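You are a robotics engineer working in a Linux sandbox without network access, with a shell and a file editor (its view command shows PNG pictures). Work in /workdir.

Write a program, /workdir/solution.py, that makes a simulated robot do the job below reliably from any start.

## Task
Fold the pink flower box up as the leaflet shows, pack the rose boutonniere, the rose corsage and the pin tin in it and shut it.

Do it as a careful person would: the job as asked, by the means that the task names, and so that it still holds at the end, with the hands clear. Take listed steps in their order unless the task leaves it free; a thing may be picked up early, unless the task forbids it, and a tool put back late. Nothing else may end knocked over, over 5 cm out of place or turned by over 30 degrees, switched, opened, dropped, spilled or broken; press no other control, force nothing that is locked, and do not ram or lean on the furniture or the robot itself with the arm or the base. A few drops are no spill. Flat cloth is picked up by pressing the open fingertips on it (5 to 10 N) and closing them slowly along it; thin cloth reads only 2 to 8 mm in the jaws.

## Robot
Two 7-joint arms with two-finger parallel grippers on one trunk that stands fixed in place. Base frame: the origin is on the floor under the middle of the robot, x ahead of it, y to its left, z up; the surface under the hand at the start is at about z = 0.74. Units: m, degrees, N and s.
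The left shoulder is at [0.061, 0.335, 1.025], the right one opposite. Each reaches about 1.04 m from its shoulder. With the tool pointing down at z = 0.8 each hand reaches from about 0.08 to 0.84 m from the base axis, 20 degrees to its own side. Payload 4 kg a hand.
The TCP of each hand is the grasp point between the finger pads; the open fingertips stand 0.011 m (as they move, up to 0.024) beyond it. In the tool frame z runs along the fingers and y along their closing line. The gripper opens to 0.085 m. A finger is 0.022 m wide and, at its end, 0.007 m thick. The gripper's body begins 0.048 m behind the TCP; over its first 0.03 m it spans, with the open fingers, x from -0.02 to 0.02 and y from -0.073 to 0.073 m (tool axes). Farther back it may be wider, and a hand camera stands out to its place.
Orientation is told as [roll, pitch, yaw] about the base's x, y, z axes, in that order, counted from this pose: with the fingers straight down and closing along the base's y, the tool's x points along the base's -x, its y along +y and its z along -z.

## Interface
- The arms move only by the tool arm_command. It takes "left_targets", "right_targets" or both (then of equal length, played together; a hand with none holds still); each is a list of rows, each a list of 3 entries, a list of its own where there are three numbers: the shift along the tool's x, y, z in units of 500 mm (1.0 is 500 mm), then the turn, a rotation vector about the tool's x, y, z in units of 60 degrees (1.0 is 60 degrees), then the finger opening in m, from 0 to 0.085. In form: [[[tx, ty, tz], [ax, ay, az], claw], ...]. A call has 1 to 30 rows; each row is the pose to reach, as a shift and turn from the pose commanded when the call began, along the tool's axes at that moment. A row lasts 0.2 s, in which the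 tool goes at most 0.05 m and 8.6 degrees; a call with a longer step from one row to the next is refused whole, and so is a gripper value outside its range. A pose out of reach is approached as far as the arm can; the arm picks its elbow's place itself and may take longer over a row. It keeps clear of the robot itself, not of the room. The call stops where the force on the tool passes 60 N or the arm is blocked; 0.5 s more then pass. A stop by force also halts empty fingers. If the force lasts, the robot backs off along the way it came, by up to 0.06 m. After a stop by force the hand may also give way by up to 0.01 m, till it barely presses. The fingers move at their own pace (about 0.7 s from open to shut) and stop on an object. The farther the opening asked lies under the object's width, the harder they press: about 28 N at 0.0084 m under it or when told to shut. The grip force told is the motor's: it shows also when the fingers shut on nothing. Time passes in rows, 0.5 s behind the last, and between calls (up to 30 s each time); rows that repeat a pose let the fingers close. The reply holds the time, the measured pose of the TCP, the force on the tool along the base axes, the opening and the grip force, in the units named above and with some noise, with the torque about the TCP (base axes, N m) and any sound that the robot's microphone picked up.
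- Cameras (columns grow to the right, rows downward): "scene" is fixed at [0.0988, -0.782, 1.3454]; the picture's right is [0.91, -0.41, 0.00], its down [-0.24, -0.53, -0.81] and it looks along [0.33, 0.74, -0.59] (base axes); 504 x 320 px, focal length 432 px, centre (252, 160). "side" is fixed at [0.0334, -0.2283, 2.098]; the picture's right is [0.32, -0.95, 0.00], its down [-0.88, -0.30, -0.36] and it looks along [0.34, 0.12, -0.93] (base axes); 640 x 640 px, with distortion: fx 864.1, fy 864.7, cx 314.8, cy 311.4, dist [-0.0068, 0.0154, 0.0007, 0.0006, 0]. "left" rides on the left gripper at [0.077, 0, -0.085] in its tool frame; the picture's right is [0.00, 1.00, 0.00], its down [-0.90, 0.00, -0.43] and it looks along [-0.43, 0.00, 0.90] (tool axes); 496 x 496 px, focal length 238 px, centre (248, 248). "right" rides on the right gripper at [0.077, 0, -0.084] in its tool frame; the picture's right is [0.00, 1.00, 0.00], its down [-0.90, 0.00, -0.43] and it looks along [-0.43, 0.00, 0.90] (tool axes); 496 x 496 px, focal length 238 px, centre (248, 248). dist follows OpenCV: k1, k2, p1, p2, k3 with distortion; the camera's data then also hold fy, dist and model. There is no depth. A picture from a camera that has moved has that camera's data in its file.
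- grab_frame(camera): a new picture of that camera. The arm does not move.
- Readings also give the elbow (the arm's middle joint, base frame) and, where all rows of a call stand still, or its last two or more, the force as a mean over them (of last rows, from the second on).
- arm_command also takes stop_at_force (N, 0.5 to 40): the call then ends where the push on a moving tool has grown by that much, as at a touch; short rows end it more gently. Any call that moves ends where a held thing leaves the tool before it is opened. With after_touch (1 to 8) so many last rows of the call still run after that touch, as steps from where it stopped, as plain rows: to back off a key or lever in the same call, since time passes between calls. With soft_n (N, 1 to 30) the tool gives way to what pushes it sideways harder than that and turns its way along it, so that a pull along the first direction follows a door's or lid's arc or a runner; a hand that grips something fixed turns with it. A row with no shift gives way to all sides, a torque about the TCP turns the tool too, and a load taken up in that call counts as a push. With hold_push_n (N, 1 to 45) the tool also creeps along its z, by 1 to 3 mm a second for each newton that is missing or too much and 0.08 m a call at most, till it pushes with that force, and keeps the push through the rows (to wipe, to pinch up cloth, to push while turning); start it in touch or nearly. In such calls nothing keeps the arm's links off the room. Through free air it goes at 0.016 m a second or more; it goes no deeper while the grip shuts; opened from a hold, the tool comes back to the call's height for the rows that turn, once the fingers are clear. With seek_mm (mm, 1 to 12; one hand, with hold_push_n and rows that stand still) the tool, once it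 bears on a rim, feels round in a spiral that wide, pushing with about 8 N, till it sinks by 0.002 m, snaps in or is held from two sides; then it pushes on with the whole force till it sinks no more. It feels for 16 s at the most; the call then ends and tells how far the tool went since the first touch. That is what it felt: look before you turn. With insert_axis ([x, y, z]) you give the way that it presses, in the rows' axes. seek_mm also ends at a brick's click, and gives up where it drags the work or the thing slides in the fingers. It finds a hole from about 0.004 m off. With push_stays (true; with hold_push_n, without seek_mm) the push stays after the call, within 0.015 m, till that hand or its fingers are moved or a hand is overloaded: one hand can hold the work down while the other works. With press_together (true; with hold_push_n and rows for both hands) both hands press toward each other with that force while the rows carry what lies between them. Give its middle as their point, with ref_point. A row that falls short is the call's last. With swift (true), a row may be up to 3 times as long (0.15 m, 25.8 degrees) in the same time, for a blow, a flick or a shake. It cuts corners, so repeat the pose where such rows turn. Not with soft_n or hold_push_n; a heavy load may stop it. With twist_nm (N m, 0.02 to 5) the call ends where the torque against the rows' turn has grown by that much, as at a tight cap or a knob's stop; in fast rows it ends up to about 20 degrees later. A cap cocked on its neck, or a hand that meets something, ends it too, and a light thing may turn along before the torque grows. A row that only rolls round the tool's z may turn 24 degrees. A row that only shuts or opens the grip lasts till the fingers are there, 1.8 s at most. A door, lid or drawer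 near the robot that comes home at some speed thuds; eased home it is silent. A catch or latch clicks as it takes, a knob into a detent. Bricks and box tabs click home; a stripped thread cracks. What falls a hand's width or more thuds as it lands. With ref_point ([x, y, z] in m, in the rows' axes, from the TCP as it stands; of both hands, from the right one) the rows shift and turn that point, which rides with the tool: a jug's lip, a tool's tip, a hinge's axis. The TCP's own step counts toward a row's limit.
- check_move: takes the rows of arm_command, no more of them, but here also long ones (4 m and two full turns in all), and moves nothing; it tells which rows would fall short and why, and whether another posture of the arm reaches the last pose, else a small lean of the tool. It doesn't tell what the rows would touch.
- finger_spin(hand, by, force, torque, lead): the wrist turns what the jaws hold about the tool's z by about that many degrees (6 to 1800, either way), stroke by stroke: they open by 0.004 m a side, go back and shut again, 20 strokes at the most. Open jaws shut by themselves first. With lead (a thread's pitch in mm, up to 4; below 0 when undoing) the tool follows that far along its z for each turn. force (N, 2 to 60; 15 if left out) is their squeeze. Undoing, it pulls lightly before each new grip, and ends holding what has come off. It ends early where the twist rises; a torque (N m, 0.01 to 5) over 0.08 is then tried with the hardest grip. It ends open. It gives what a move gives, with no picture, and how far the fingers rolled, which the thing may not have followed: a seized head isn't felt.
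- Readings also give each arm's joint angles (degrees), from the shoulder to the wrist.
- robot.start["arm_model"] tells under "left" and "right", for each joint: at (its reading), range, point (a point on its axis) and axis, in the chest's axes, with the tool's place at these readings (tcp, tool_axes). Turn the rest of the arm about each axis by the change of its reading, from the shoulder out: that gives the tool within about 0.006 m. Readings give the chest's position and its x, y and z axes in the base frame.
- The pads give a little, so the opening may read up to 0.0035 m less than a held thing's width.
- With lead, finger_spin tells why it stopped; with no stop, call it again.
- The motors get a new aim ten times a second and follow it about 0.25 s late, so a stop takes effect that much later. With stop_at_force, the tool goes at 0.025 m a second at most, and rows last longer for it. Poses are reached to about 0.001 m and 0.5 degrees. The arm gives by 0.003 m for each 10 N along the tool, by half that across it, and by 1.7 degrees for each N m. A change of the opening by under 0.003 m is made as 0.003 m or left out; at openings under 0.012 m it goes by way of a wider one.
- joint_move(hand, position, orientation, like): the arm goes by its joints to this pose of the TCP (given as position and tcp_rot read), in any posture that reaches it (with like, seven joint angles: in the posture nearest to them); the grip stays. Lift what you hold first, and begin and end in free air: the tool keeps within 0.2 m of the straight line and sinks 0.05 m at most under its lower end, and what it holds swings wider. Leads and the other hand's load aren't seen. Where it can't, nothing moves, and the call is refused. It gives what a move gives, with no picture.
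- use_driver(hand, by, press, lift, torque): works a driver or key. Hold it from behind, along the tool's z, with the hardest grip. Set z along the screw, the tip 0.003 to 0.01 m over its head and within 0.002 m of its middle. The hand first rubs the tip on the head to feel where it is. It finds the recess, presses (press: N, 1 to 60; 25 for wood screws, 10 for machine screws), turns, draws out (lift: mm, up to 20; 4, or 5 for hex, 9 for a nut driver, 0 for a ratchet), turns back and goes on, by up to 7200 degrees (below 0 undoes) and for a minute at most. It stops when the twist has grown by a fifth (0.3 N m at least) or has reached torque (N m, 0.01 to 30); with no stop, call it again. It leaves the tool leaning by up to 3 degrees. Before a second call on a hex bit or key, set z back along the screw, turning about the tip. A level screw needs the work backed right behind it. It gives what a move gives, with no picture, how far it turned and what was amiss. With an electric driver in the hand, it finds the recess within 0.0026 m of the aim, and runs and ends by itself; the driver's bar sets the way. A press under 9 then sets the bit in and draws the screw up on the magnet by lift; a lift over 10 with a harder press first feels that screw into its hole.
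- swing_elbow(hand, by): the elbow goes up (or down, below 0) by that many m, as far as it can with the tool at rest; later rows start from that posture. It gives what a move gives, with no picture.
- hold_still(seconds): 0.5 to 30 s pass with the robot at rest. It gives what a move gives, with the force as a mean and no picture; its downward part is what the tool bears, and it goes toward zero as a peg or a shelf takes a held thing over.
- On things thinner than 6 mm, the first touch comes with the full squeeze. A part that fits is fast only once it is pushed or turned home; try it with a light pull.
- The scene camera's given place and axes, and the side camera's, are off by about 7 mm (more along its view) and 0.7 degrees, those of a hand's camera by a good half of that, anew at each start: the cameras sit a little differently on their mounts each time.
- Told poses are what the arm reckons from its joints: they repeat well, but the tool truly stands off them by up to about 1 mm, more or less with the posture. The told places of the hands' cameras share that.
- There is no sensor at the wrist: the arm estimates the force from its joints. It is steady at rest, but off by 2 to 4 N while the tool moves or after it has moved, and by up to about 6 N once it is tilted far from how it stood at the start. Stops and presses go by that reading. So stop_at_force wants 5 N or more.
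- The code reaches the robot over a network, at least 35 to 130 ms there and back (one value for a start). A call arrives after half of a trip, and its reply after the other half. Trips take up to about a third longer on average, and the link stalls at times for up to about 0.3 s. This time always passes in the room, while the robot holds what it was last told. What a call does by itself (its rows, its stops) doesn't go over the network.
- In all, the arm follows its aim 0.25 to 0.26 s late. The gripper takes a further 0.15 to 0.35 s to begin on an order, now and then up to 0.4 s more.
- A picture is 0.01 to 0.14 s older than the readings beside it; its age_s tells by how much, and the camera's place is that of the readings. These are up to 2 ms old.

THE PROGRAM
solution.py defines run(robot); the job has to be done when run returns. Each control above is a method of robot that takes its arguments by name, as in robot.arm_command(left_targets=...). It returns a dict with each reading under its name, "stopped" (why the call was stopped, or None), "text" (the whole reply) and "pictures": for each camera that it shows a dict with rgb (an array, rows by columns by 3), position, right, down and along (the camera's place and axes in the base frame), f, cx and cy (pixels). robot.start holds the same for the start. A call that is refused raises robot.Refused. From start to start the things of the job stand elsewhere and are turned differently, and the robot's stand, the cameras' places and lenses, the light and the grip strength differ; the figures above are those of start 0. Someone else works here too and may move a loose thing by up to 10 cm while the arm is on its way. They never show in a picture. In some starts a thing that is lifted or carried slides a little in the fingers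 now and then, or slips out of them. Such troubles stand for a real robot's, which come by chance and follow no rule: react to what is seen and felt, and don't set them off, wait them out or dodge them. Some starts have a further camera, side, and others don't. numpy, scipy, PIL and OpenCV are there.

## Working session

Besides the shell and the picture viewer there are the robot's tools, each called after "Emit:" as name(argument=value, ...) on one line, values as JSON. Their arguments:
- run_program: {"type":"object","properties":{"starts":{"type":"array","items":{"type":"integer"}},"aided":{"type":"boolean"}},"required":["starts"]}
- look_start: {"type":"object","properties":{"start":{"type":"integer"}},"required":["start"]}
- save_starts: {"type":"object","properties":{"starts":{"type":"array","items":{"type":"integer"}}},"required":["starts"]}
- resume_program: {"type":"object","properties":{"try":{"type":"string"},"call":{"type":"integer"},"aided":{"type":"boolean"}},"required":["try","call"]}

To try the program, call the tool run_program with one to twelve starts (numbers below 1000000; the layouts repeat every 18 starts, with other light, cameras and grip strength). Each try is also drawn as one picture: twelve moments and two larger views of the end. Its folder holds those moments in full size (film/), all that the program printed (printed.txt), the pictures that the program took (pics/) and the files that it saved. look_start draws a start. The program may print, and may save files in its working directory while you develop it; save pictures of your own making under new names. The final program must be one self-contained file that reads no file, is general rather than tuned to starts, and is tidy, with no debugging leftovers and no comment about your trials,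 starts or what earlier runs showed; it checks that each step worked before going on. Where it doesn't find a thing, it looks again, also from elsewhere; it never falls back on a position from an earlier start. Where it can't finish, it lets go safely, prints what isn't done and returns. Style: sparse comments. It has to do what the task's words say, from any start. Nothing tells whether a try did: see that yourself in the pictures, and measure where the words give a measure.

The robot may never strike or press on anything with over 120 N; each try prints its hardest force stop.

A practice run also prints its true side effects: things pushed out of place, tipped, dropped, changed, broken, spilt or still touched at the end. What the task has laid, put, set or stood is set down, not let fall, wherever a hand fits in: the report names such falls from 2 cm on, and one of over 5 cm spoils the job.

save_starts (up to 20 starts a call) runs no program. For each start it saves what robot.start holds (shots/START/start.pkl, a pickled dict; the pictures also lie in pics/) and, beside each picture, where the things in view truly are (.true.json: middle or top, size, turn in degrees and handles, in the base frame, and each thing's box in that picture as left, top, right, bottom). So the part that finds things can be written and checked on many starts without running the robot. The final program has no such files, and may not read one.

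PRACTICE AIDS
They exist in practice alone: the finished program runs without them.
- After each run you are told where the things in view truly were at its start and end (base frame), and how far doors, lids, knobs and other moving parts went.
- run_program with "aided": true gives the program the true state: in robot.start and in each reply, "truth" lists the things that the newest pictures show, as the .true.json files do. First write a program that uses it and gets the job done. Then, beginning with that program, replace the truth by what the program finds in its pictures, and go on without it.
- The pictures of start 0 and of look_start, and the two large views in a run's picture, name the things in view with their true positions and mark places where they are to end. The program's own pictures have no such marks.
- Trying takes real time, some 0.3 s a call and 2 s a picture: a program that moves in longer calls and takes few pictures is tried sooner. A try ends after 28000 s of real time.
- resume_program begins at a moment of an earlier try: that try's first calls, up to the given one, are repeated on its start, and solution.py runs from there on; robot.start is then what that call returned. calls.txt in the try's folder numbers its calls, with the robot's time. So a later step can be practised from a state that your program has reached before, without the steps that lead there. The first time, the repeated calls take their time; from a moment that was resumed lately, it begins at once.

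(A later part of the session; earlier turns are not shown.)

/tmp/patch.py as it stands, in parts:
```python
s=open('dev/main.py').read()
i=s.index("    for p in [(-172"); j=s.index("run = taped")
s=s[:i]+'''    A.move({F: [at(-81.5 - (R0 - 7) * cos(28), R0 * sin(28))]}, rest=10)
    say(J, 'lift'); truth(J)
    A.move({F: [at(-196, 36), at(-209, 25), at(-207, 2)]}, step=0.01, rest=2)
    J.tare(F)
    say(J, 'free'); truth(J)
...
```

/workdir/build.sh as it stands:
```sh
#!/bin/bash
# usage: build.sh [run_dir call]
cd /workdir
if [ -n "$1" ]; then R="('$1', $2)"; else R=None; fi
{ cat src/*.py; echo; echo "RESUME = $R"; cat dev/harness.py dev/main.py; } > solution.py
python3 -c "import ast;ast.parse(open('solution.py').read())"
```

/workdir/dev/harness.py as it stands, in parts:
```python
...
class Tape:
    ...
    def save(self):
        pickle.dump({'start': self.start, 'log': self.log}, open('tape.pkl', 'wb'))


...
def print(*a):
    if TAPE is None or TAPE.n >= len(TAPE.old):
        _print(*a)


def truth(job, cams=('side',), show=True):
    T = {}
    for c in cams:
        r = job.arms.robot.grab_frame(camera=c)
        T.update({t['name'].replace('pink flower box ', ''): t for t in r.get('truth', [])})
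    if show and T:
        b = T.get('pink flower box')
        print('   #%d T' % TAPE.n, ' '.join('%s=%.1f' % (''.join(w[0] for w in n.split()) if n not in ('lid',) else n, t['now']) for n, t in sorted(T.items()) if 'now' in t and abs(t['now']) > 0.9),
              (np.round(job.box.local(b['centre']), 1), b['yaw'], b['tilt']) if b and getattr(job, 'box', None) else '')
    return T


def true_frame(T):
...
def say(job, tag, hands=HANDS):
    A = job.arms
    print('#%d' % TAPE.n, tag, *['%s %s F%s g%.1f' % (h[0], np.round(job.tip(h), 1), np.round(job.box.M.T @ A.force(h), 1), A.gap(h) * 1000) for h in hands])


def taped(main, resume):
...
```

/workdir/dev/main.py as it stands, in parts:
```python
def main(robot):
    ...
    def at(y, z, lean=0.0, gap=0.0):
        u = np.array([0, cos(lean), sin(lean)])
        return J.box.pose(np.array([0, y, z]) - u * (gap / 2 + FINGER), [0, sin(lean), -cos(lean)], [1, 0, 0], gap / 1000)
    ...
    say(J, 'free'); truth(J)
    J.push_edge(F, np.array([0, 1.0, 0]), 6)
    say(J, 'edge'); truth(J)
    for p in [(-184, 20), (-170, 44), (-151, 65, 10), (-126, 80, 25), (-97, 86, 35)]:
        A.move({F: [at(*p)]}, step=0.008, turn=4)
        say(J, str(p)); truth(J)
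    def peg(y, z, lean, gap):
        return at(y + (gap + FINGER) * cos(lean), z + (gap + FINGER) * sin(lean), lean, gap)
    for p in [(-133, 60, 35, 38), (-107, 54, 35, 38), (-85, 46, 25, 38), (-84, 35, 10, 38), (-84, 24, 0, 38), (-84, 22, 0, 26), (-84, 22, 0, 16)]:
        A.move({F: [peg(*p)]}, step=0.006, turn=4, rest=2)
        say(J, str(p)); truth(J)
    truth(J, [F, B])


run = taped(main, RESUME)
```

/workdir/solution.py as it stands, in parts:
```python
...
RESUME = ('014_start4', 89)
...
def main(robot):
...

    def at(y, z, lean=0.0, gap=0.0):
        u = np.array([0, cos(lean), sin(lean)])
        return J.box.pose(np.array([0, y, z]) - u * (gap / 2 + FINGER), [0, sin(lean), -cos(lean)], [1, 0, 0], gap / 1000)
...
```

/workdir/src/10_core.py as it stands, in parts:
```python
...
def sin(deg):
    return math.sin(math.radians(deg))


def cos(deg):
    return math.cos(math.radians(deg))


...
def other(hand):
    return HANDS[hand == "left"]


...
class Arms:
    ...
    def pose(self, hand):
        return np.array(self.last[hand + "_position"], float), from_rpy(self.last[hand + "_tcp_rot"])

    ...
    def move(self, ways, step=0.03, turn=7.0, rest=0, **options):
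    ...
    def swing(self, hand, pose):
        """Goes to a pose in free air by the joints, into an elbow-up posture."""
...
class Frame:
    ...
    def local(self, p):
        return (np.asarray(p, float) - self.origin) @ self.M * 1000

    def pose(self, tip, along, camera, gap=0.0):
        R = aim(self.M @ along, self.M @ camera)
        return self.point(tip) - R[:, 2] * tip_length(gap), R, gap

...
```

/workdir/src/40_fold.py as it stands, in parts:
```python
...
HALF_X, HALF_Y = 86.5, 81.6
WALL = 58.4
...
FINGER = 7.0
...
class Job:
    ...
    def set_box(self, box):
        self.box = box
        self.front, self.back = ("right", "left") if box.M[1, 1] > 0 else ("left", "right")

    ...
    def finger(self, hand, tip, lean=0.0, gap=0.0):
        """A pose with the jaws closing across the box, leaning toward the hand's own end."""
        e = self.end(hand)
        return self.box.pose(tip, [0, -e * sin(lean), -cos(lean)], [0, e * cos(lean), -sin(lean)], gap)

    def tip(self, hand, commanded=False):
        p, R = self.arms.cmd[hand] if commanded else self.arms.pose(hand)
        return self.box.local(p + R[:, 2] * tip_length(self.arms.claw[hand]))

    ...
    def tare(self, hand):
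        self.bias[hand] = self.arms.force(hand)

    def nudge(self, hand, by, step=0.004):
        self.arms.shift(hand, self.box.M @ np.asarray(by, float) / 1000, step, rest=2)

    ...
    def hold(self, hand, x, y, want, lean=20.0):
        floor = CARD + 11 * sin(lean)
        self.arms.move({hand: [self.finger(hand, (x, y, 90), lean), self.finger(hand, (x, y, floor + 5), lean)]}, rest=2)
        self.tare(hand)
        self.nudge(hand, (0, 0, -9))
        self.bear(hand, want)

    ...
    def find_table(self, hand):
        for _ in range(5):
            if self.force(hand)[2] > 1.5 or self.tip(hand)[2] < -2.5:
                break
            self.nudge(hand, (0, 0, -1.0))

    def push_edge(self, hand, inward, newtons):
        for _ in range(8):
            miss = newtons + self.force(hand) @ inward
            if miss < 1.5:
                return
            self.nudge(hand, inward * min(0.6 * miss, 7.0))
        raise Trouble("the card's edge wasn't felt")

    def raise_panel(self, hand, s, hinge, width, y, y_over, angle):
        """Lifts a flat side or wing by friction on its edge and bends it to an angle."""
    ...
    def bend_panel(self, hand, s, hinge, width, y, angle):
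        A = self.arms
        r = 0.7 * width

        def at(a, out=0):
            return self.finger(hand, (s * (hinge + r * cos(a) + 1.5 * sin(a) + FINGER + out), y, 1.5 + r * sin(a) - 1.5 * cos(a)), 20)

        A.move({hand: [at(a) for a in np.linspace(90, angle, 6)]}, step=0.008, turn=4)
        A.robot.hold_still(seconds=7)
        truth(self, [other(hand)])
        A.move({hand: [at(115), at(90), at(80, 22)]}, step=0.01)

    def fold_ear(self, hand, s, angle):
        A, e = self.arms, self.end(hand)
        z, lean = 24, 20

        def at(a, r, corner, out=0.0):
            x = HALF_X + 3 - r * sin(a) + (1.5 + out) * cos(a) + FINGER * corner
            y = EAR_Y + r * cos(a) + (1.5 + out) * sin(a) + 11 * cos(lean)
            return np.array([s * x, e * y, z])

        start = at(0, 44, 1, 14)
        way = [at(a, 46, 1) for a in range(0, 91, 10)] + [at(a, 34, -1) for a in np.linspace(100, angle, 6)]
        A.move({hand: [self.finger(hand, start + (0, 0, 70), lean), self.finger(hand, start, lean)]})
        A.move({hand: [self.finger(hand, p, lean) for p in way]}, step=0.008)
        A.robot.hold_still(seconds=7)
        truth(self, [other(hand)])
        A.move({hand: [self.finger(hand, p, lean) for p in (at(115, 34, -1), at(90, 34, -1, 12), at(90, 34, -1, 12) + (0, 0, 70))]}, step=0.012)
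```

Emit:
resume_program(try="014_start4", call=89, aided=true)

```text
start 4: the program ran to its end; ended at 236 s after 32 calls; force stops 0; side effects: wedding box is still touched; wedding box front is still touched; wedding box inner is still touched; picture: runs/016_start4/film.png
truly, at the start (base frame, m): pink flower box middle [0.4, -0.045, 0.741], turned -1.0 degrees; rose boutonniere middle [0.478, -0.348, 0.753], turned 6.0 degrees; pink flower box inside top [0.4, -0.044, 0.743], turned -1.0 degrees; rose corsage middle [0.573, 0.391, 0.755], turned 154.0 degrees; pin tin middle [0.27, -0.434, 0.75], turned -97.0 degrees; pink flower box back wall middle [0.403, 0.065, 0.741], turned to -0.0 degrees (shut 90.0, open 0.0); pink flower box right back ear middle [0.518, 0.059, 0.741], turned to 0.0 degrees (shut 90.0, open 0.0); pink flower box lid middle [0.406, 0.171, 0.741], turned to 0.0 degrees (shut 90.0, open 0.0); pink flower box right lid wing middle [0.51, 0.172, 0.741], turned to 0.0 degrees (shut 90.0, open 0.0); pink flower box right side middle [0.516, -0.048, 0.741], turned to -0.0 degrees (shut 90.0, open 0.0); pink flower box inner wall middle [0.396, -0.22, 0.741], turned to -0.0 degrees (shut 90.0, open 0.0); flower box leaflet middle [0.719, 0.076, 0.873], turned -93.0 degrees; pink flower box left back ear middle [0.288, 0.065, 0.741], turned to 0.0 degrees (shut 90.0, open 0.0); pink flower box wall top middle [0.397, -0.188, 0.741], turned to -0.0 degrees (shut 90.0, open 0.0); pink flower box left lid wing middle [0.301, 0.177, 0.741], turned to 0.0 degrees (shut 90.0, open 0.0); pink flower box left side middle [0.285, -0.042, 0.741], turned to -0.0 degrees (shut 90.0, open 0.0)
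truly, at the end (base frame, m): pink flower box middle [0.4, -0.044, 0.741], turned -2.0 degrees; rose boutonniere middle [0.478, -0.348, 0.753], turned 6.0 degrees; pink flower box inside top [0.4, -0.043, 0.743], turned -2.0 degrees; rose corsage middle [0.573, 0.391, 0.755], turned 154.0 degrees; pin tin middle [0.27, -0.434, 0.75], turned -97.0 degrees; pink flower box wall top middle [0.398, -0.126, 0.803], turned to 21.9 degrees (shut 90.0, open 0.0); pink flower box inner wall middle [0.399, -0.097, 0.799], turned to 82.3 degrees (shut 90.0, open 0.0); pink flower box front wall middle [0.398, -0.126, 0.771], turned to 88.9 degrees (shut 90.0, open 0.0); pink flower box right front ear middle [0.46, -0.122, 0.775], turned to 94.9 degrees (shut 90.0, open 0.0); pink flower box left front ear middle [0.336, -0.118, 0.774], turned to 96.3 degrees (shut 90.0, open 0.0); pink flower box back wall middle [0.403, 0.066, 0.742], turned to 0.2 degrees (shut 90.0, open 0.0); pink flower box left back ear middle [0.34, 0.04, 0.774], turned to 82.1 degrees (shut 90.0, open 0.0); pink flower box right back ear middle [0.464, 0.036, 0.775], turned to 81.6 degrees (shut 90.0, open 0.0); pink flower box right side middle [0.491, -0.047, 0.77], turned to 81.3 degrees (shut 90.0, open 0.0); pink flower box left side middle [0.309, -0.042, 0.77], turned to 81.7 degrees (shut 90.0, open 0.0); pink flower box lid middle [0.406, 0.172, 0.742], turned to -0.2 degrees (shut 90.0, open 0.0)
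truly, parts that move: pink flower box back wall turns from 90 (shut) to 0 (open) degrees: -0 at the start, -0 to 0.2 on the way, 0.2 at the end; pink flower box right back ear turns from 90 (shut) to 0 (open) degrees: 0 at the start, 0 to 81.6 on the way, 81.6 at the end; pink flower box lid turns from 90 (shut) to 0 (open) degrees: 0 at the start, -0.2 to 0 on the way, -0.2 at the end; pink flower box right lid wing turns from 90 (shut) to 0 (open) degrees: 0 at the start, 0 to 0 on the way, 0 at the end; pink flower box right side turns from 90 (shut) to 0 (open) degrees: -0 at the start, -0 to 81.3 on the way, 81.3 at the end; pink flower box inner wall turns from 90 (shut) to 0 (open) degrees: -0 at the start, -0 to 82.3 on the way, 82.3 at the end; pink flower box left back ear turns from 90 (shut) to 0 (open) degrees: 0 at the start, 0 to 82.1 on the way, 82.1 at the end; pink flower box wall top turns from 90 (shut) to 0 (open) degrees: -0 at the start, -0 to 52.6 on the way, 21.9 at the end
5  6.7 27.4] g0.0 r [   0.3 -156.7   64.3] F[ 0.1 -3.2 -1. ] g0.0
   #101 T fw=25.1 iw=15.7 lbe=82.1 lfe=82.8 ls=78.3 rbe=81.6 rfe=81.1 rs=77.7 wt=38.0 (array([-0.,  1.,  1.]), -2.0, 0)
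#102 (-126, 80, 25) l [ 0.3 35.2  6.2] F[-0.7  6.6 26.8] g0.0 r [   0.4 -132.2   77.5] F[ 2.4 -4.6  1.4] g0.0
   #103 T fw=41.3 iw=14.7 lbe=82.1 lfe=82.8 ls=78.3 rbe=81.6 rfe=81.1 rs=77.7 wt=36.7 (array([-0.,  1.,  1.]), -2.0, 0)
#104 (-97, 86, 35) l [ 0.4 35.2  6.2] F[-0.7  6.5 26.8] g0.0 r [   0.6 -102.6   82.8] F[ 1.4 -7.4  2.1] g0.0
   #105 T fw=57.0 iw=16.2 lbe=82.1 lfe=82.8 ls=78.3 rbe=81.6 rfe=81.1 rs=77.7 wt=41.8 (array([-0.,  1.,  1.]), -2.0, 0)
#106 (-133, 60, 35, 38) l [ 0.3 35.2  6.2] F[-0.7  6.5 26.7] g0.0 r [   0.2 -117.4   71.6] F[ 0.1 -5.5  2.2] g38.4
   #107 T fw=64.7 iw=11.7 lbe=82.1 lfe=82.9 ls=78.1 rbe=81.6 rfe=82.2 rs=77.1 wt=32.9 (array([-0.,  1.,  1.]), -2.0, 0)
#108 (-107, 54, 35, 38) l [ 0.4 35.1  6.2] F[-0.7  6.4 26.6] g0.0 r [  0.  -91.1  65.8] F[ 3.1 -3.9  2. ] g38.4
   #109 T fw=86.0 iw=11.4 lbe=82.1 lfe=88.5 ls=77.5 rbe=81.6 rfe=88.4 rs=76.5 wt=32.5 (array([-0.,  1.,  1.]), -2.0, 0)
#110 (-85, 46, 25, 38) l [ 0.4 35.1  6.2] F[-0.6  6.2 26.5] g0.0 r [  0.4 -65.4  58.3] F[-0.6 -3.1 11.3] g41.6
   #111 T fw=94.2 iw=15.5 lbe=82.1 lfe=113.5 ls=77.6 rbe=81.6 rfe=112.7 rs=78.1 wt=52.3 (array([-0.,  1.,  1.]), -2.0, 0)
#112 (-84, 35, 10, 38) l [ 0.4 35.   6.2] F[-0.6  6.3 26.5] g0.0 r [  0.9 -65.1  42. ] F[ 1.8 -5.  10.2] g42.8
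   #113 T fw=92.8 iw=19.4 lbe=82.1 lfe=107.6 ls=80.1 rbe=81.6 rfe=107.3 rs=80.2 wt=52.6 (array([-0.,  1.,  1.]), -2.0, 0)
  #114 stopped in row 4 (right hand): the held thing left the tool; the commanded pose is now the measured one
#114 (-84, 24, 0, 38) l [-0.2 35.5  6.8] F[-0.8  1.   2.8] g0.0 r [  1.3 -66.8  37. ] F[-2.5 -3.2  4.4] g42.8
   #115 T fw=92.3 iw=49.3 lbe=82.1 lfe=105.4 ls=80.5 rbe=81.6 rfe=103.9 rs=80.6 wt=38.5 (array([-0.,  1.,  1.]), -2.0, 0)
#116 (-84, 22, 0, 26) l [ 0.4 35.1  6.8] F[-0.1  0.5  3.2] g0.0 r [  1.7 -68.2  31.1] F[-4.9 -3.7 25.3] g41.3
   #117 T fw=91.8 iw=74.9 lbe=82.1 lfe=102.0 ls=81.0 rbe=81.6 rfe=100.5 rs=80.8 wt=23.0 (array([-0.,  1.,  1.]), -2.0, 0)
#118 (-84, 22, 0, 16) l [ 0.5 35.1  6.8] F[0.1 0.4 3.4] g0.0 r [  1.4 -70.1  28.9] F[-3.9  2.3 17.8] g40.8
   #119 T fw=89.4 iw=80.9 lbe=82.1 lfe=97.4 ls=81.5 rbe=81.6 rfe=95.9 rs=81.2 wt=21.9 (array([-0.,  1.,  1.]), -2.0, 0)
   #121 T fw=88.9 iw=82.1 lbe=82.1 lfe=96.5 ls=81.7 rbe=81.6 rfe=95.0 rs=81.3 wt=21.9 (array([-0.,  1.,  1.]), -2.0, 0)
```

```bash
cd /workdir; head -16 runs/016_start4/printed.txt | cut -c1-200; ls runs/016_start4/pics | grep png | tail -5; cat > dev/show.py <<'EOF'
import sys
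from PIL import Image
run=sys.argv[1]; ims=[]
for n in sys.argv[2:]:
    crop=None
    if ':' in n:
        n,c=n.split(':'); crop=list(map(int,c.split(',')))
    im=Image.open('runs/%s/%s.png'%(run,n if '/' in n else 'pics/'+n)).convert('RGB')
    if crop: im=im.crop(crop)
    ims.append(im.resize((int(im.width*500/im.height),500),Image.LANCZOS))
W=Image.new('RGB',(sum(i.width for i in ims),500)); x=0
for im in ims: W.paste(im,(x,0)); x+=im.width
W.save('/tmp/a.png')
EOF
python3 dev/show.py 016_start4 $(ls runs/016_start4/pics | grep png | tail -3 | sed 's/.png//')
```

```text
   #89 T fw=3.9 iw=16.5 lbe=82.1 lfe=82.8 ls=78.3 rbe=81.6 rfe=81.1 rs=77.7 wt=24.4 (array([0., 0., 1.]), -2.0, 0)
#90 lift l [-0.1 34.5  6.2] F[-0.7  5.6 26.6] g0.0 r [   0.4 -185.2   53.2] F[-1.9 -7.6  1.2] g0.0
   #91 T fw=6.0 iw=16.6 lbe=82.1 lfe=82.8 ls=78.3 rbe=81.6 rfe=81.1 rs=77.7 wt=27.7 (array([0., 0., 1.]), -2.0, 0)
#92 free l [-0.1 34.4  6.2] F[-0.7  5.5 26.6] g0.0 r [  -0.1 -213.3    1.7] F[-1.2 -3.1 -0.5] g0.0
   #93 T iw=3.9 lbe=82.1 lfe=82.8 ls=78.3 rbe=81.6 rfe=81.1 rs=77.7 wt=10.2 (array([0., 0., 1.]), -2.0, 0)
#94 edge l [-0.1 34.4  6.2] F[-0.7  5.7 26.6] g0.0 r [  -0.1 -213.2    2.2] F[-1.8 -8.5  0.5] g0.0
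   #95 T iw=4.0 lbe=82.1 lfe=82.8 ls=78.3 rbe=81.6 rfe=81.1 rs=77.7 wt=10.6 (array([0., 0., 1.]), -2.0, 0)
#96 (-184, 20) l [ 0.3 35.2  6.1] F[-0.5  6.8 26.6] g0.0 r [  -0.  -202.9   23.9] F[ -1.6 -24.2  12.6] g0.0
   #97 T iw=15.4 lbe=82.1 lfe=82.8 ls=78.3 rbe=81.6 rfe=81.1 rs=77.7 wt=22.4 (array([-0.,  1.,  1.]), -2.0, 0)
#98 (-170, 44) l [ 0.4 35.3  6.2] F[-0.8  7.  27.1] g0.0 r [   0.5 -177.9   43.8] F[ 0.7 -6.7  2.8] g0.0
   #99 T fw=7.8 iw=18.8 lbe=82.1 lfe=82.8 ls=78.3 rbe=81.6 rfe=81.1 rs=77.7 wt=41.0 (array([-0.,  1.,  1.]), -2.0, 0)
#100 (-151, 65, 10) l [ 0.4 35.3  6.2] F[-0.5  6.7 27.4] g0.0 r [   0.3 -156.7   64.3] F[ 0.1 -3.2 -1. ] g0.0
   #101 T fw=25.1 iw=15.7 lbe=82.1 lfe=82.8 ls=78.3 rbe=81.6 rfe=81.1 rs=77.7 wt=38.0 (array([-0.,  1.,  1.]), -2.0, 0)
#102 (-126, 80, 25) l [ 0.3 35.2  6.2] F[-0.7  6.6 26.8] g0.0 r [   0.4 -132.2   77.5] F[ 2.4 -4.6  1.4] g0.0
   #103 T fw=41.3 iw=14.7 lbe=82.1 lfe=82.8 ls=78.3 rbe=81.6 rfe=81.1 rs=77.7 wt=36.7 (array([-0.,  1.,  1.]), -2.0, 0)
#104 (-97, 86, 35) l [ 0.4 35.2  6.2] F[-0.7  6.5 26.8] g0.0 r [   0.6 -102.6   82.8] F[ 1.4 -7.4  2.1] g0.0
145_side.png
147_side.png
149_side.png
150_right.png
151_left.png
```

View /tmp/a.png

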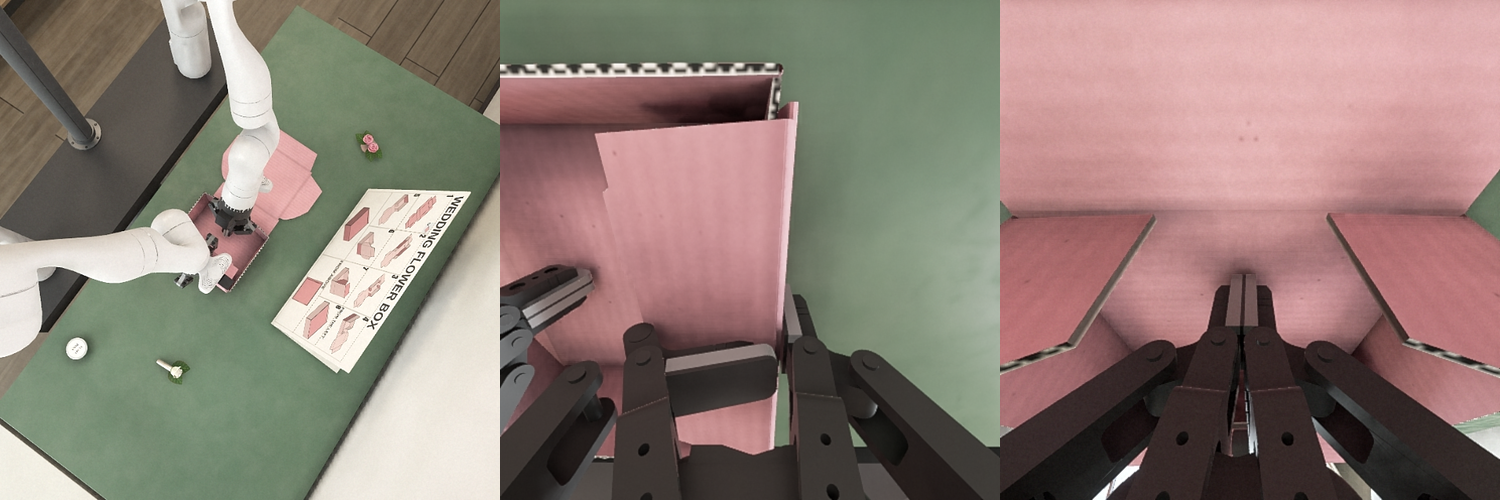

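```bash
cd /workdir; cat > /tmp/patch.py <<'EOF'
s=open('dev/main.py').read()
i=s.index("    for p in [(-133, 60"); j=s.index("run = taped")
s=s[:i]+'''    for p in [(-66, 82, 25), (-42, 64, 12), (-36, 40, 0)]:
        A.move({F: [at(*p)]}, step=0.008, turn=4)
        say(J, str(p), [F]); truth(J)
    A.robot.hold_still(seconds=6)
    truth(J)
    A.move({F: [at(*p) for p in [(-42, 64, 12), (-66, 85, 25), (-105, 100, 35), (-160, 100, 45)]]}, step=0.015)
    truth(J)
    for p in [(-165, 60, 55, 85), (-128, 38, 55, 85), (-105, 44, 52, 85), (-84, 47, 45, 80), (-84, 46, 38, 60), (-84, 44, 20, 44), (-84, 34, 5, 36), (-84, 27, 0, 24), (-84, 24, 0, 14), (-84, 24, 0, 5)]:
        A.move({F: [peg(*p)]}, step=0.008, turn=4, rest=3)
        say(J, str(p), [F]); truth(J)
    truth(J, [F, B])


'''+s[j:]
open('dev/main.py','w').write(s)
EOF
python3 /tmp/patch.py; ./build.sh 016_start4 105
```

```text
(no output)
```

Emit:
resume_program(try="016_start4", call=105, aided=true)

```text
start 4: the program ran to its end; ended at 259 s after 32 calls; force stops 0; side effects: wedding box is still touched; wedding box front is still touched; wedding box roll is still touched; wedding box inner is still touched; picture: runs/017_start4/film.png
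truly, at the start (base frame, m): pink flower box middle [0.4, -0.045, 0.741], turned -1.0 degrees; rose boutonniere middle [0.478, -0.348, 0.753], turned 6.0 degrees; pink flower box inside top [0.4, -0.044, 0.743], turned -1.0 degrees; rose corsage middle [0.573, 0.391, 0.755], turned 154.0 degrees; pin tin middle [0.27, -0.434, 0.75], turned -97.0 degrees; pink flower box back wall middle [0.403, 0.065, 0.741], turned to -0.0 degrees (shut 90.0, open 0.0); pink flower box right back ear middle [0.518, 0.059, 0.741], turned to 0.0 degrees (shut 90.0, open 0.0); pink flower box lid middle [0.406, 0.171, 0.741], turned to 0.0 degrees (shut 90.0, open 0.0); pink flower box right lid wing middle [0.51, 0.172, 0.741], turned to 0.0 degrees (shut 90.0, open 0.0); pink flower box right side middle [0.516, -0.048, 0.741], turned to -0.0 degrees (shut 90.0, open 0.0); pink flower box inner wall middle [0.396, -0.22, 0.741], turned to -0.0 degrees (shut 90.0, open 0.0); flower box leaflet middle [0.719, 0.076, 0.873], turned -93.0 degrees; pink flower box left back ear middle [0.288, 0.065, 0.741], turned to 0.0 degrees (shut 90.0, open 0.0); pink flower box wall top middle [0.397, -0.188, 0.741], turned to -0.0 degrees (shut 90.0, open 0.0); pink flower box left lid wing middle [0.301, 0.177, 0.741], turned to 0.0 degrees (shut 90.0, open 0.0); pink flower box left side middle [0.285, -0.042, 0.741], turned to -0.0 degrees (shut 90.0, open 0.0)
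truly, at the end (base frame, m): pink flower box middle [0.4, -0.046, 0.741], turned -1.0 degrees; rose boutonniere middle [0.478, -0.348, 0.753], turned 6.0 degrees; pink flower box inside top [0.4, -0.044, 0.743], turned -1.0 degrees; rose corsage middle [0.573, 0.391, 0.755], turned 154.0 degrees; pin tin middle [0.27, -0.434, 0.75], turned -97.0 degrees; pink flower box inner wall middle [0.399, -0.111, 0.804], turned to 90.9 degrees (shut 90.0, open 0.0); pink flower box wall top middle [0.398, -0.139, 0.802], turned to 13.8 degrees (shut 90.0, open 0.0); pink flower box front wall middle [0.398, -0.133, 0.77], turned to 77.6 degrees (shut 90.0, open 0.0); pink flower box right front ear middle [0.46, -0.125, 0.775], turned to 90.1 degrees (shut 90.0, open 0.0); pink flower box left front ear middle [0.337, -0.124, 0.775], turned to 86.9 degrees (shut 90.0, open 0.0); pink flower box back wall middle [0.403, 0.065, 0.742], turned to 0.2 degrees (shut 90.0, open 0.0); pink flower box left back ear middle [0.34, 0.038, 0.775], turned to 82.0 degrees (shut 90.0, open 0.0); pink flower box right back ear middle [0.464, 0.036, 0.774], turned to 81.5 degrees (shut 90.0, open 0.0); pink flower box left side middle [0.309, -0.043, 0.77], turned to 81.1 degrees (shut 90.0, open 0.0); pink flower box right side middle [0.491, -0.048, 0.77], turned to 81.4 degrees (shut 90.0, open 0.0); pink flower box lid middle [0.405, 0.171, 0.742], turned to -0.3 degrees (shut 90.0, open 0.0)
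truly, parts that move: pink flower box back wall turns from 90 (shut) to 0 (open) degrees: -0 at the start, -0 to 0.3 on the way, 0.2 at the end; pink flower box right back ear turns from 90 (shut) to 0 (open) degrees: 0 at the start, 0 to 81.6 on the way, 81.5 at the end; pink flower box lid turns from 90 (shut) to 0 (open) degrees: 0 at the start, -0.3 to 0 on the way, -0.3 at the end; pink flower box right lid wing turns from 90 (shut) to 0 (open) degrees: 0 at the start, 0 to 0 on the way, 0 at the end; pink flower box right side turns from 90 (shut) to 0 (open) degrees: -0 at the start, -0 to 84.7 on the way, 81.4 at the end; pink flower box inner wall turns from 90 (shut) to 0 (open) degrees: -0 at the start, -0 to 90.9 on the way, 90.9 at the end; pink flower box left back ear turns from 90 (shut) to 0 (open) degrees: 0 at the start, 0 to 82.1 on the way, 82 at the end; pink flower box wall top turns from 90 (shut) to 0 (open) degrees: -0 at the start, -0 to 55 on the way, 13.8 at the end
81.6 rfe=112.2 rs=80.6 wt=55.0 (array([-0.,  1.,  1.]), -2.0, 0)
#110 (-36, 40, 0) r [  0.5 -48.1  63.9] F[ -6.5 -19.5  53.9] g0.0
   #111 T fw=93.2 iw=50.3 lbe=82.1 lfe=109.7 ls=81.2 rbe=81.6 rfe=110.8 rs=81.3 wt=39.6 (array([-0.,  1.,  1.]), -2.0, 0)
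   #113 T fw=92.0 iw=50.8 lbe=82.1 lfe=109.8 ls=84.5 rbe=81.6 rfe=111.0 rs=84.7 wt=46.5 (array([-0.,  1.,  1.]), -1.0, 0)
   #115 T fw=51.9 iw=27.7 lbe=82.1 lfe=82.9 ls=81.1 rbe=81.6 rfe=81.3 rs=81.0 wt=27.0 (array([-0.,  1.,  1.]), -1.0, 0)
#116 (-165, 60, 55, 85) r [   0.4 -140.3   94.6] F[ 2.9 -2.5 -0.2] g85.3
   #117 T fw=51.9 iw=27.6 lbe=82.1 lfe=82.9 ls=81.1 rbe=81.6 rfe=81.3 rs=81.0 wt=27.0 (array([-0.,  1.,  1.]), -1.0, 0)
#118 (-128, 38, 55, 85) r [   0.  -103.9   73. ] F[ 3.1 -3.9  1.6] g85.3
   #119 T fw=51.9 iw=27.6 lbe=82.1 lfe=82.9 ls=81.1 rbe=81.6 rfe=81.2 rs=81.0 wt=27.0 (array([-0.,  1.,  1.]), -1.0, 0)
#120 (-105, 44, 52, 85) r [  0.1 -78.6  77.4] F[ 3.2 -3.5 -1.2] g85.3
   #121 T fw=61.0 iw=27.5 lbe=82.0 lfe=83.0 ls=81.0 rbe=81.5 rfe=82.5 rs=80.0 wt=26.8 (array([-0.,  1.,  1.]), -1.0, 0)
#122 (-84, 47, 45, 80) r [  0.  -56.2  74.8] F[ 4.  -6.4  1.2] g80.8
   #123 T fw=85.3 iw=27.4 lbe=82.0 lfe=88.5 ls=79.7 rbe=81.5 rfe=88.4 rs=78.7 wt=26.7 (array([-0.,  1.,  1.]), -1.0, 0)
#124 (-84, 46, 38, 60) r [ -0.  -63.6  63.7] F[ 0.3 -9.7 -1.9] g67.2
   #125 T fw=77.3 iw=42.0 lbe=82.0 lfe=86.6 ls=79.7 rbe=81.5 rfe=86.4 rs=78.6 wt=24.4 (array([-0.,  1.,  1.]), -2.0, 0)
#126 (-84, 44, 20, 44) r [  0.2 -66.8  50.5] F[ 0.3 -8.3 -0.5] g60.0
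   #127 T fw=71.6 iw=72.3 lbe=82.0 lfe=85.2 ls=79.6 rbe=81.5 rfe=84.8 rs=78.6 wt=21.3 (array([-0.,  1.,  1.]), -2.0, 0)
#128 (-84, 34, 5, 36) r [  0.3 -62.1  44.1] F[-5.2  0.3 17.5] g58.0
   #129 T fw=79.6 iw=86.5 lbe=82.0 lfe=87.1 ls=79.3 rbe=81.5 rfe=93.3 rs=79.1 wt=13.6 (array([-0.,  1.,  1.]), -2.0, 0)
#130 (-84, 27, 0, 24) r [  0.7 -63.8  39.9] F[-7.7  4.8 26.6] g57.2
   #131 T fw=79.5 iw=89.1 lbe=82.0 lfe=87.1 ls=79.9 rbe=81.5 rfe=93.0 rs=80.0 wt=12.6 (array([-0.,  1.,  1.]), -1.0, 0)
#132 (-84, 24, 0, 14) r [  1.  -64.4  38.8] F[-5.3 10.  27.8] g57.6
   #133 T fw=78.9 iw=90.2 lbe=82.0 lfe=87.1 ls=80.4 rbe=81.5 rfe=92.0 rs=80.6 wt=12.8 (array([0., 0., 1.]), -1.0, 0)
#134 (-84, 24, 0, 5) r [  1.3 -66.2  37.9] F[-5.6 14.  27.3] g57.6
   #135 T fw=78.0 iw=90.8 lbe=82.0 lfe=86.9 ls=80.9 rbe=81.5 rfe=90.6 rs=81.2 wt=13.6 (array([0., 0., 1.]), -1.0, 0)
   #137 T fw=77.7 iw=90.9 lbe=82.0 lfe=86.9 ls=81.1 rbe=81.5 rfe=90.2 rs=81.4 wt=13.7 (array([0., 0., 1.]), -1.0, 0)
```

```bash
cd /workdir; head -7 runs/017_start4/printed.txt | cut -c1-200; ls runs/017_start4/pics | grep png | tr '\n' ' '; python3 dev/show.py 017_start4 $(ls runs/017_start4/pics | grep png | tail -3 | sed 's/.png//')
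```

```text
   #105 T fw=57.0 iw=16.2 lbe=82.1 lfe=82.8 ls=78.3 rbe=81.6 rfe=81.1 rs=77.7 wt=41.8 (array([-0.,  1.,  1.]), -2.0, 0)
#106 (-66, 82, 25) r [  0.5 -71.8  80.4] F[-0.2 -4.7  3.1] g0.0
   #107 T fw=76.4 iw=16.1 lbe=82.1 lfe=85.9 ls=77.6 rbe=81.6 rfe=85.7 rs=76.7 wt=50.1 (array([-0.,  1.,  1.]), -2.0, 0)
#108 (-42, 64, 12) r [  0.4 -47.7  68.1] F[ 0.8 -4.  13.2] g0.0
   #109 T fw=93.3 iw=22.0 lbe=82.1 lfe=111.1 ls=80.9 rbe=81.6 rfe=112.2 rs=80.6 wt=55.0 (array([-0.,  1.,  1.]), -2.0, 0)
#110 (-36, 40, 0) r [  0.5 -48.1  63.9] F[ -6.5 -19.5  53.9] g0.0
   #111 T fw=93.2 iw=50.3 lbe=82.1 lfe=109.7 ls=81.2 rbe=81.6 rfe=110.8 rs=81.3 wt=39.6 (array([-0.,  1.,  1.]), -2.0, 0)
135_side.png 137_side.png 139_side.png 141_side.png 144_side.png 146_side.png 148_side.png 150_side.png 152_side.png 155_side.png 157_side.png 159_side.png 161_side.png 163_side.png 165_side.png 167_side.png 168_right.png 170_left.png 
```

View /tmp/a.png

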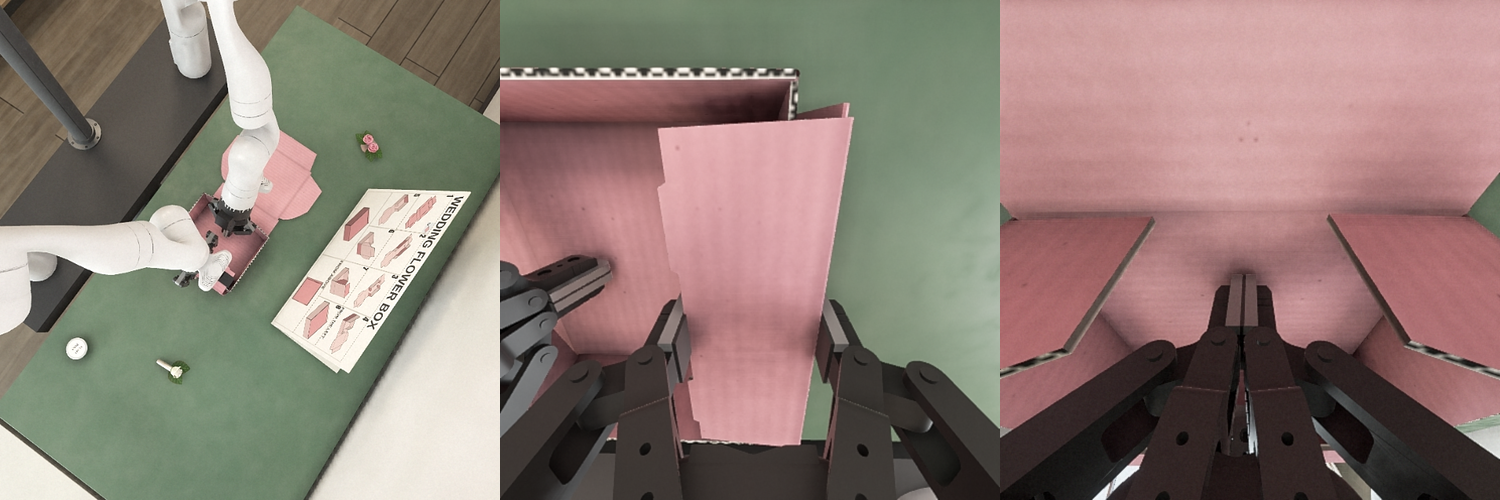

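```bash
cd /workdir; cp dev/main.py dev/main_front.py; cat > dev/main.py <<'EOF'


def main(robot):
    J = Job(robot); A = J.arms
    J.set_box(true_frame(truth(J, ('side', 'scene'))))
    F, B = J.front, J.back
    A.swing(B, J.finger(B, (0, 120, 200), 20))
    A.swing(F, J.finger(F, (-150, -60, 200), 0))
    J.hold(B, 0, 5, np.array([6, 0, 30]))
    J.raise_panel(F, -1, HALF_X, WALL, 0, -45, 141)
    truth(J)
    for ang in (141, 141, 148, 154, 160, 166):
        J.bend_panel(F, -1, 85.2, WALL, -45, ang)
        print(ang); truth(J)


run = taped(main, RESUME)
EOF
sed -i 's/        A.robot.hold_still(seconds=7)\n        truth/XX/' src/40_fold.py; python3 - <<'EOF'
s=open('/workdir/src/40_fold.py').read()
s=s.replace('''        A.robot.hold_still(seconds=7)
        truth(self, [other(hand)])
        A.move({hand: [at(115), at(90)''','''        A.robot.hold_still(seconds=7)
        say(self, 'bent', [hand])
        truth(self, [other(hand)])
        A.move({hand: [at(115), at(90)''')
open('/workdir/src/40_fold.py','w').write(s)
EOF
./build.sh 013_start4 17
```

```text
(no output)
```

Emit:
resume_program(try="013_start4", call=17, aided=true)

```text
start 4: the program ran to its end; ended at 136 s after 35 calls; force stops 0; side effects: wedding box is still touched; picture: runs/018_start4/film.png
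truly, at the start (base frame, m): pink flower box middle [0.4, -0.045, 0.741], turned -1.0 degrees; rose boutonniere middle [0.478, -0.348, 0.753], turned 6.0 degrees; pink flower box inside top [0.4, -0.044, 0.743], turned -1.0 degrees; rose corsage middle [0.573, 0.391, 0.755], turned 154.0 degrees; pin tin middle [0.27, -0.434, 0.75], turned -97.0 degrees; pink flower box back wall middle [0.403, 0.065, 0.741], turned to -0.0 degrees (shut 90.0, open 0.0); pink flower box right back ear middle [0.518, 0.059, 0.741], turned to 0.0 degrees (shut 90.0, open 0.0); pink flower box lid middle [0.406, 0.171, 0.741], turned to 0.0 degrees (shut 90.0, open 0.0); pink flower box right lid wing middle [0.51, 0.172, 0.741], turned to 0.0 degrees (shut 90.0, open 0.0); pink flower box right side middle [0.516, -0.048, 0.741], turned to -0.0 degrees (shut 90.0, open 0.0); pink flower box inner wall middle [0.396, -0.22, 0.741], turned to -0.0 degrees (shut 90.0, open 0.0); flower box leaflet middle [0.719, 0.076, 0.873], turned -93.0 degrees; pink flower box left back ear middle [0.288, 0.065, 0.741], turned to 0.0 degrees (shut 90.0, open 0.0); pink flower box wall top middle [0.397, -0.188, 0.741], turned to -0.0 degrees (shut 90.0, open 0.0); pink flower box left lid wing middle [0.301, 0.177, 0.741], turned to 0.0 degrees (shut 90.0, open 0.0); pink flower box left side middle [0.285, -0.042, 0.741], turned to -0.0 degrees (shut 90.0, open 0.0)
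truly, at the end (base frame, m): pink flower box middle [0.4, -0.045, 0.741], turned -1.0 degrees; rose boutonniere middle [0.478, -0.348, 0.753], turned 6.0 degrees; pink flower box inside top [0.4, -0.044, 0.743], turned -1.0 degrees; rose corsage middle [0.573, 0.391, 0.755], turned 154.0 degrees; pin tin middle [0.27, -0.434, 0.75], turned -97.0 degrees; pink flower box left front ear middle [0.295, -0.143, 0.772], turned to -42.4 degrees (shut 90.0, open 0.0); pink flower box left side middle [0.316, -0.044, 0.77], turned to 95.6 degrees (shut 90.0, open 0.0); pink flower box back wall middle [0.402, 0.066, 0.741], turned to 0.1 degrees (shut 90.0, open 0.0); pink flower box right side middle [0.516, -0.047, 0.742], turned to 0.1 degrees (shut 90.0, open 0.0); pink flower box front wall middle [0.398, -0.156, 0.742], turned to 0.0 degrees (shut 90.0, open 0.0); pink flower box left back ear middle [0.299, 0.057, 0.772], turned to -42.3 degrees (shut 90.0, open 0.0); pink flower box right back ear middle [0.518, 0.06, 0.742], turned to 0.1 degrees (shut 90.0, open 0.0); pink flower box wall top middle [0.397, -0.188, 0.742], turned to -0.0 degrees (shut 90.0, open 0.0); pink flower box right front ear middle [0.513, -0.155, 0.742], turned to -0.0 degrees (shut 90.0, open 0.0); pink flower box inner wall middle [0.397, -0.22, 0.742], turned to -0.0 degrees (shut 90.0, open 0.0); pink flower box lid middle [0.404, 0.171, 0.742], turned to -0.1 degrees (shut 90.0, open 0.0)
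truly, parts that move: pink flower box back wall turns from 90 (shut) to 0 (open) degrees: -0 at the start, -0 to 0.1 on the way, 0.1 at the end; pink flower box right back ear turns from 90 (shut) to 0 (open) degrees: 0 at the start, 0 to 0.1 on the way, 0.1 at the end; pink flower box lid turns from 90 (shut) to 0 (open) degrees: 0 at the start, -0.1 to 0 on the way, -0.1 at the end; pink flower box right lid wing turns from 90 (shut) to 0 (open) degrees: 0 at the start, 0 to 0 on the way, 0 at the end; pink flower box right side turns from 90 (shut) to 0 (open) degrees: -0 at the start, -0 to 0.1 on the way, 0.1 at the end; pink flower box inner wall turns from 90 (shut) to 0 (open) degrees: -0 at the start, -0 to -0 on the way, -0 at the end; pink flower box left back ear turns from 90 (shut) to 0 (open) degrees: 0 at the start, -75.2 to 0.1 on the way, -42.3 at the end; pink flower box wall top turns from 90 (shut) to 0 (open) degrees: -0 at the start, -0 to -0 on the way, -0 at the end
#19 bent r [-64.8 -45.6  29.9] F[-5.  -2.6  5.7] g0.0
   #20 T lbe=-5.3 lfe=-5.4 ls=137.4 (array([0., 0., 1.]), -1.0, 0)
   #22 T ls=80.7 (array([0., 0., 1.]), -1.0, 0)
#24 bent r [-63.8 -44.8  30.1] F[-3.5 -2.7  5.2] g0.0
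   #25 T lbe=-6.3 lfe=-6.4 ls=137.9 (array([0., 0., 1.]), -1.0, 0)
141
   #27 T ls=82.0 (array([0., 0., 1.]), -1.0, 0)
#29 bent r [-64.1 -45.5  30.2] F[-1.9 -4.3  4.1] g0.0
   #30 T lbe=-5.8 lfe=-5.9 ls=137.6 (array([0., 0., 1.]), -1.0, 0)
141
   #32 T ls=82.0 (array([0., 0., 1.]), -1.0, 0)
#34 bent r [-61.7 -44.9  28.2] F[-4.1 -2.9  8.1] g0.0
   #35 T lbe=-17.1 lfe=-17.1 ls=142.5 (array([0., 0., 1.]), -1.0, 0)
148
   #37 T lbe=-5.1 lfe=-5.2 ls=84.7 (array([0., 0., 1.]), -1.0, 0)
#39 bent r [-60.5 -44.6  26. ] F[-7.3 -3.  15.6] g0.0
   #40 T lbe=-30.2 lfe=-30.2 ls=147.6 (array([0., 0., 1.]), -1.0, 0)
154
   #42 T lbe=-13.6 lfe=-13.7 ls=87.8 (array([0., 0., 1.]), -1.0, 0)
#44 bent r [-58.9 -44.9  23.7] F[-9.3 -6.2 19.1] g0.0
   #45 T lbe=-65.2 lfe=-65.3 ls=157.0 (array([0., 0., 1.]), -1.0, 0)
160
   #47 T lbe=-34.9 lfe=-34.9 ls=93.3 (array([0., 0., 1.]), -1.0, 0)
#49 bent r [-55.8 -44.7  17.8] F[-7.1 -3.4 15.6] g0.0
   #50 T lbe=-75.2 lfe=-75.2 ls=160.1 (array([0., 0., 1.]), -1.0, 0)
166
   #52 T lbe=-42.3 lfe=-42.4 ls=95.6 (array([0., 0., 1.]), -1.0, 0)
```

```bash
cd /workdir; python3 - <<'EOF'
s=open('/workdir/src/40_fold.py').read()
s=s.replace("z, lean = 24, 20","z, lean = 16, 20")
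s+='''
    def lengthwise(self, y, z, lean=0.0, gap=0.0):
        """The front hand with its jaws closing along the box, placed by the leading finger's outer corner."""
        u = np.array([0, cos(lean), sin(lean)])
        return self.box.pose(np.array([0, y, z]) - u * (gap / 2 + FINGER), [0, sin(lean), -cos(lean)], [1, 0, 0], gap / 1000)

    def astride(self, y, z, lean, gap):
        """The same, placed by the trailing finger's inner corner."""
        return self.lengthwise(y + (gap + FINGER) * cos(lean), z + (gap + FINGER) * sin(lean), lean, gap)

    def raise_front(self):
        A, F, at = self.arms, self.front, self.lengthwise
        inward = np.array([0, 1.0, 0])
        A.move({F: [at(-207, 60), at(-207, 4)]}, rest=2)
        self.tare(F)
        self.nudge(F, (0, 0, -4.5))
        self.find_table(F)
        self.push_edge(F, inward, 10)
        real, cmd = self.tip(F), self.tip(F, True)
        reach = -HALF_Y - cmd[1] - FINGER
        A.move({F: [at(-HALF_Y - (reach - a / 4) * cos(a), min(cmd[2], real[2]) + reach * sin(a)) for a in (3, 6, 10, 15, 20, 24, 28)]}, rest=10)
        truth(self)
        A.move({F: [at(-198, 36), at(-214, 25), at(-211, 2)]}, step=0.01, rest=2)
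        truth(self)
        self.tare(F)
        self.push_edge(F, inward, 6)
        say(self, 'edge', [F])
        for p in [(-192, 20), (-175, 44), (-153, 65, 10), (-126, 80, 25), (-97, 86, 35), (-68, 82, 25), (-49, 63, 10)]:
            A.move({F: [at(*p)]}, step=0.008, turn=4)
            say(self, str(p), [F]); truth(self)
        A.robot.hold_still(seconds=5)
        A.move({F: [at(*p) for p in [(-68, 85, 25), (-105, 100, 35), (-160, 100, 45)]]}, step=0.015)
        truth(self)
'''
open('/workdir/src/40_fold.py','w').write(s)
s=open('/workdir/dev/main_front.py').read()
s=s[:s.index("    def at(y")].replace("-45, 141","-45, 154")
s+='''    J.raise_front()
    for p in [(-165, 60, 60, 85), (-128, 38, 60, 85), (-105, 44, 60, 85), (-84, 47, 60, 85), (-84, 47, 60, 44), (-84, 47, 45, 44), (-84, 47, 45, 38), (-84, 46, 25, 38),
              (-84, 46, 25, 33), (-84, 42, 8, 33), (-84, 42, 8, 27), (-84, 32, 0, 27), (-84, 32, 0, 18), (-84, 24, 0, 18), (-84, 24, 0, 12), (-84, 24, 0, 3)]:
        A.move({F: [J.astride(*p)]}, step=0.008, turn=4, rest=3)
        say(J, str(p), [F]); truth(J)
    truth(J, [F, B])


run = taped(main, RESUME)
'''
open('/workdir/dev/main.py','w').write(s)
s=open('/workdir/dev/harness.py').read()
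s=s.replace("""(np.round(job.box.local(b['centre']), 1), b['yaw'], b['tilt'])""","""'box %s %s %s' % (np.round(job.box.local(b['centre'])).astype(int), b['yaw'], b['tilt'])""")
s=s.replace("'%s=%.1f' %","'%s=%.0f' %").replace("abs(t['now']) > 0.9","abs(t['now']) > 1.5")
open('/workdir/dev/harness.py','w').write(s)
EOF
./build.sh 013_start4 17
```

```text
(no output)
```

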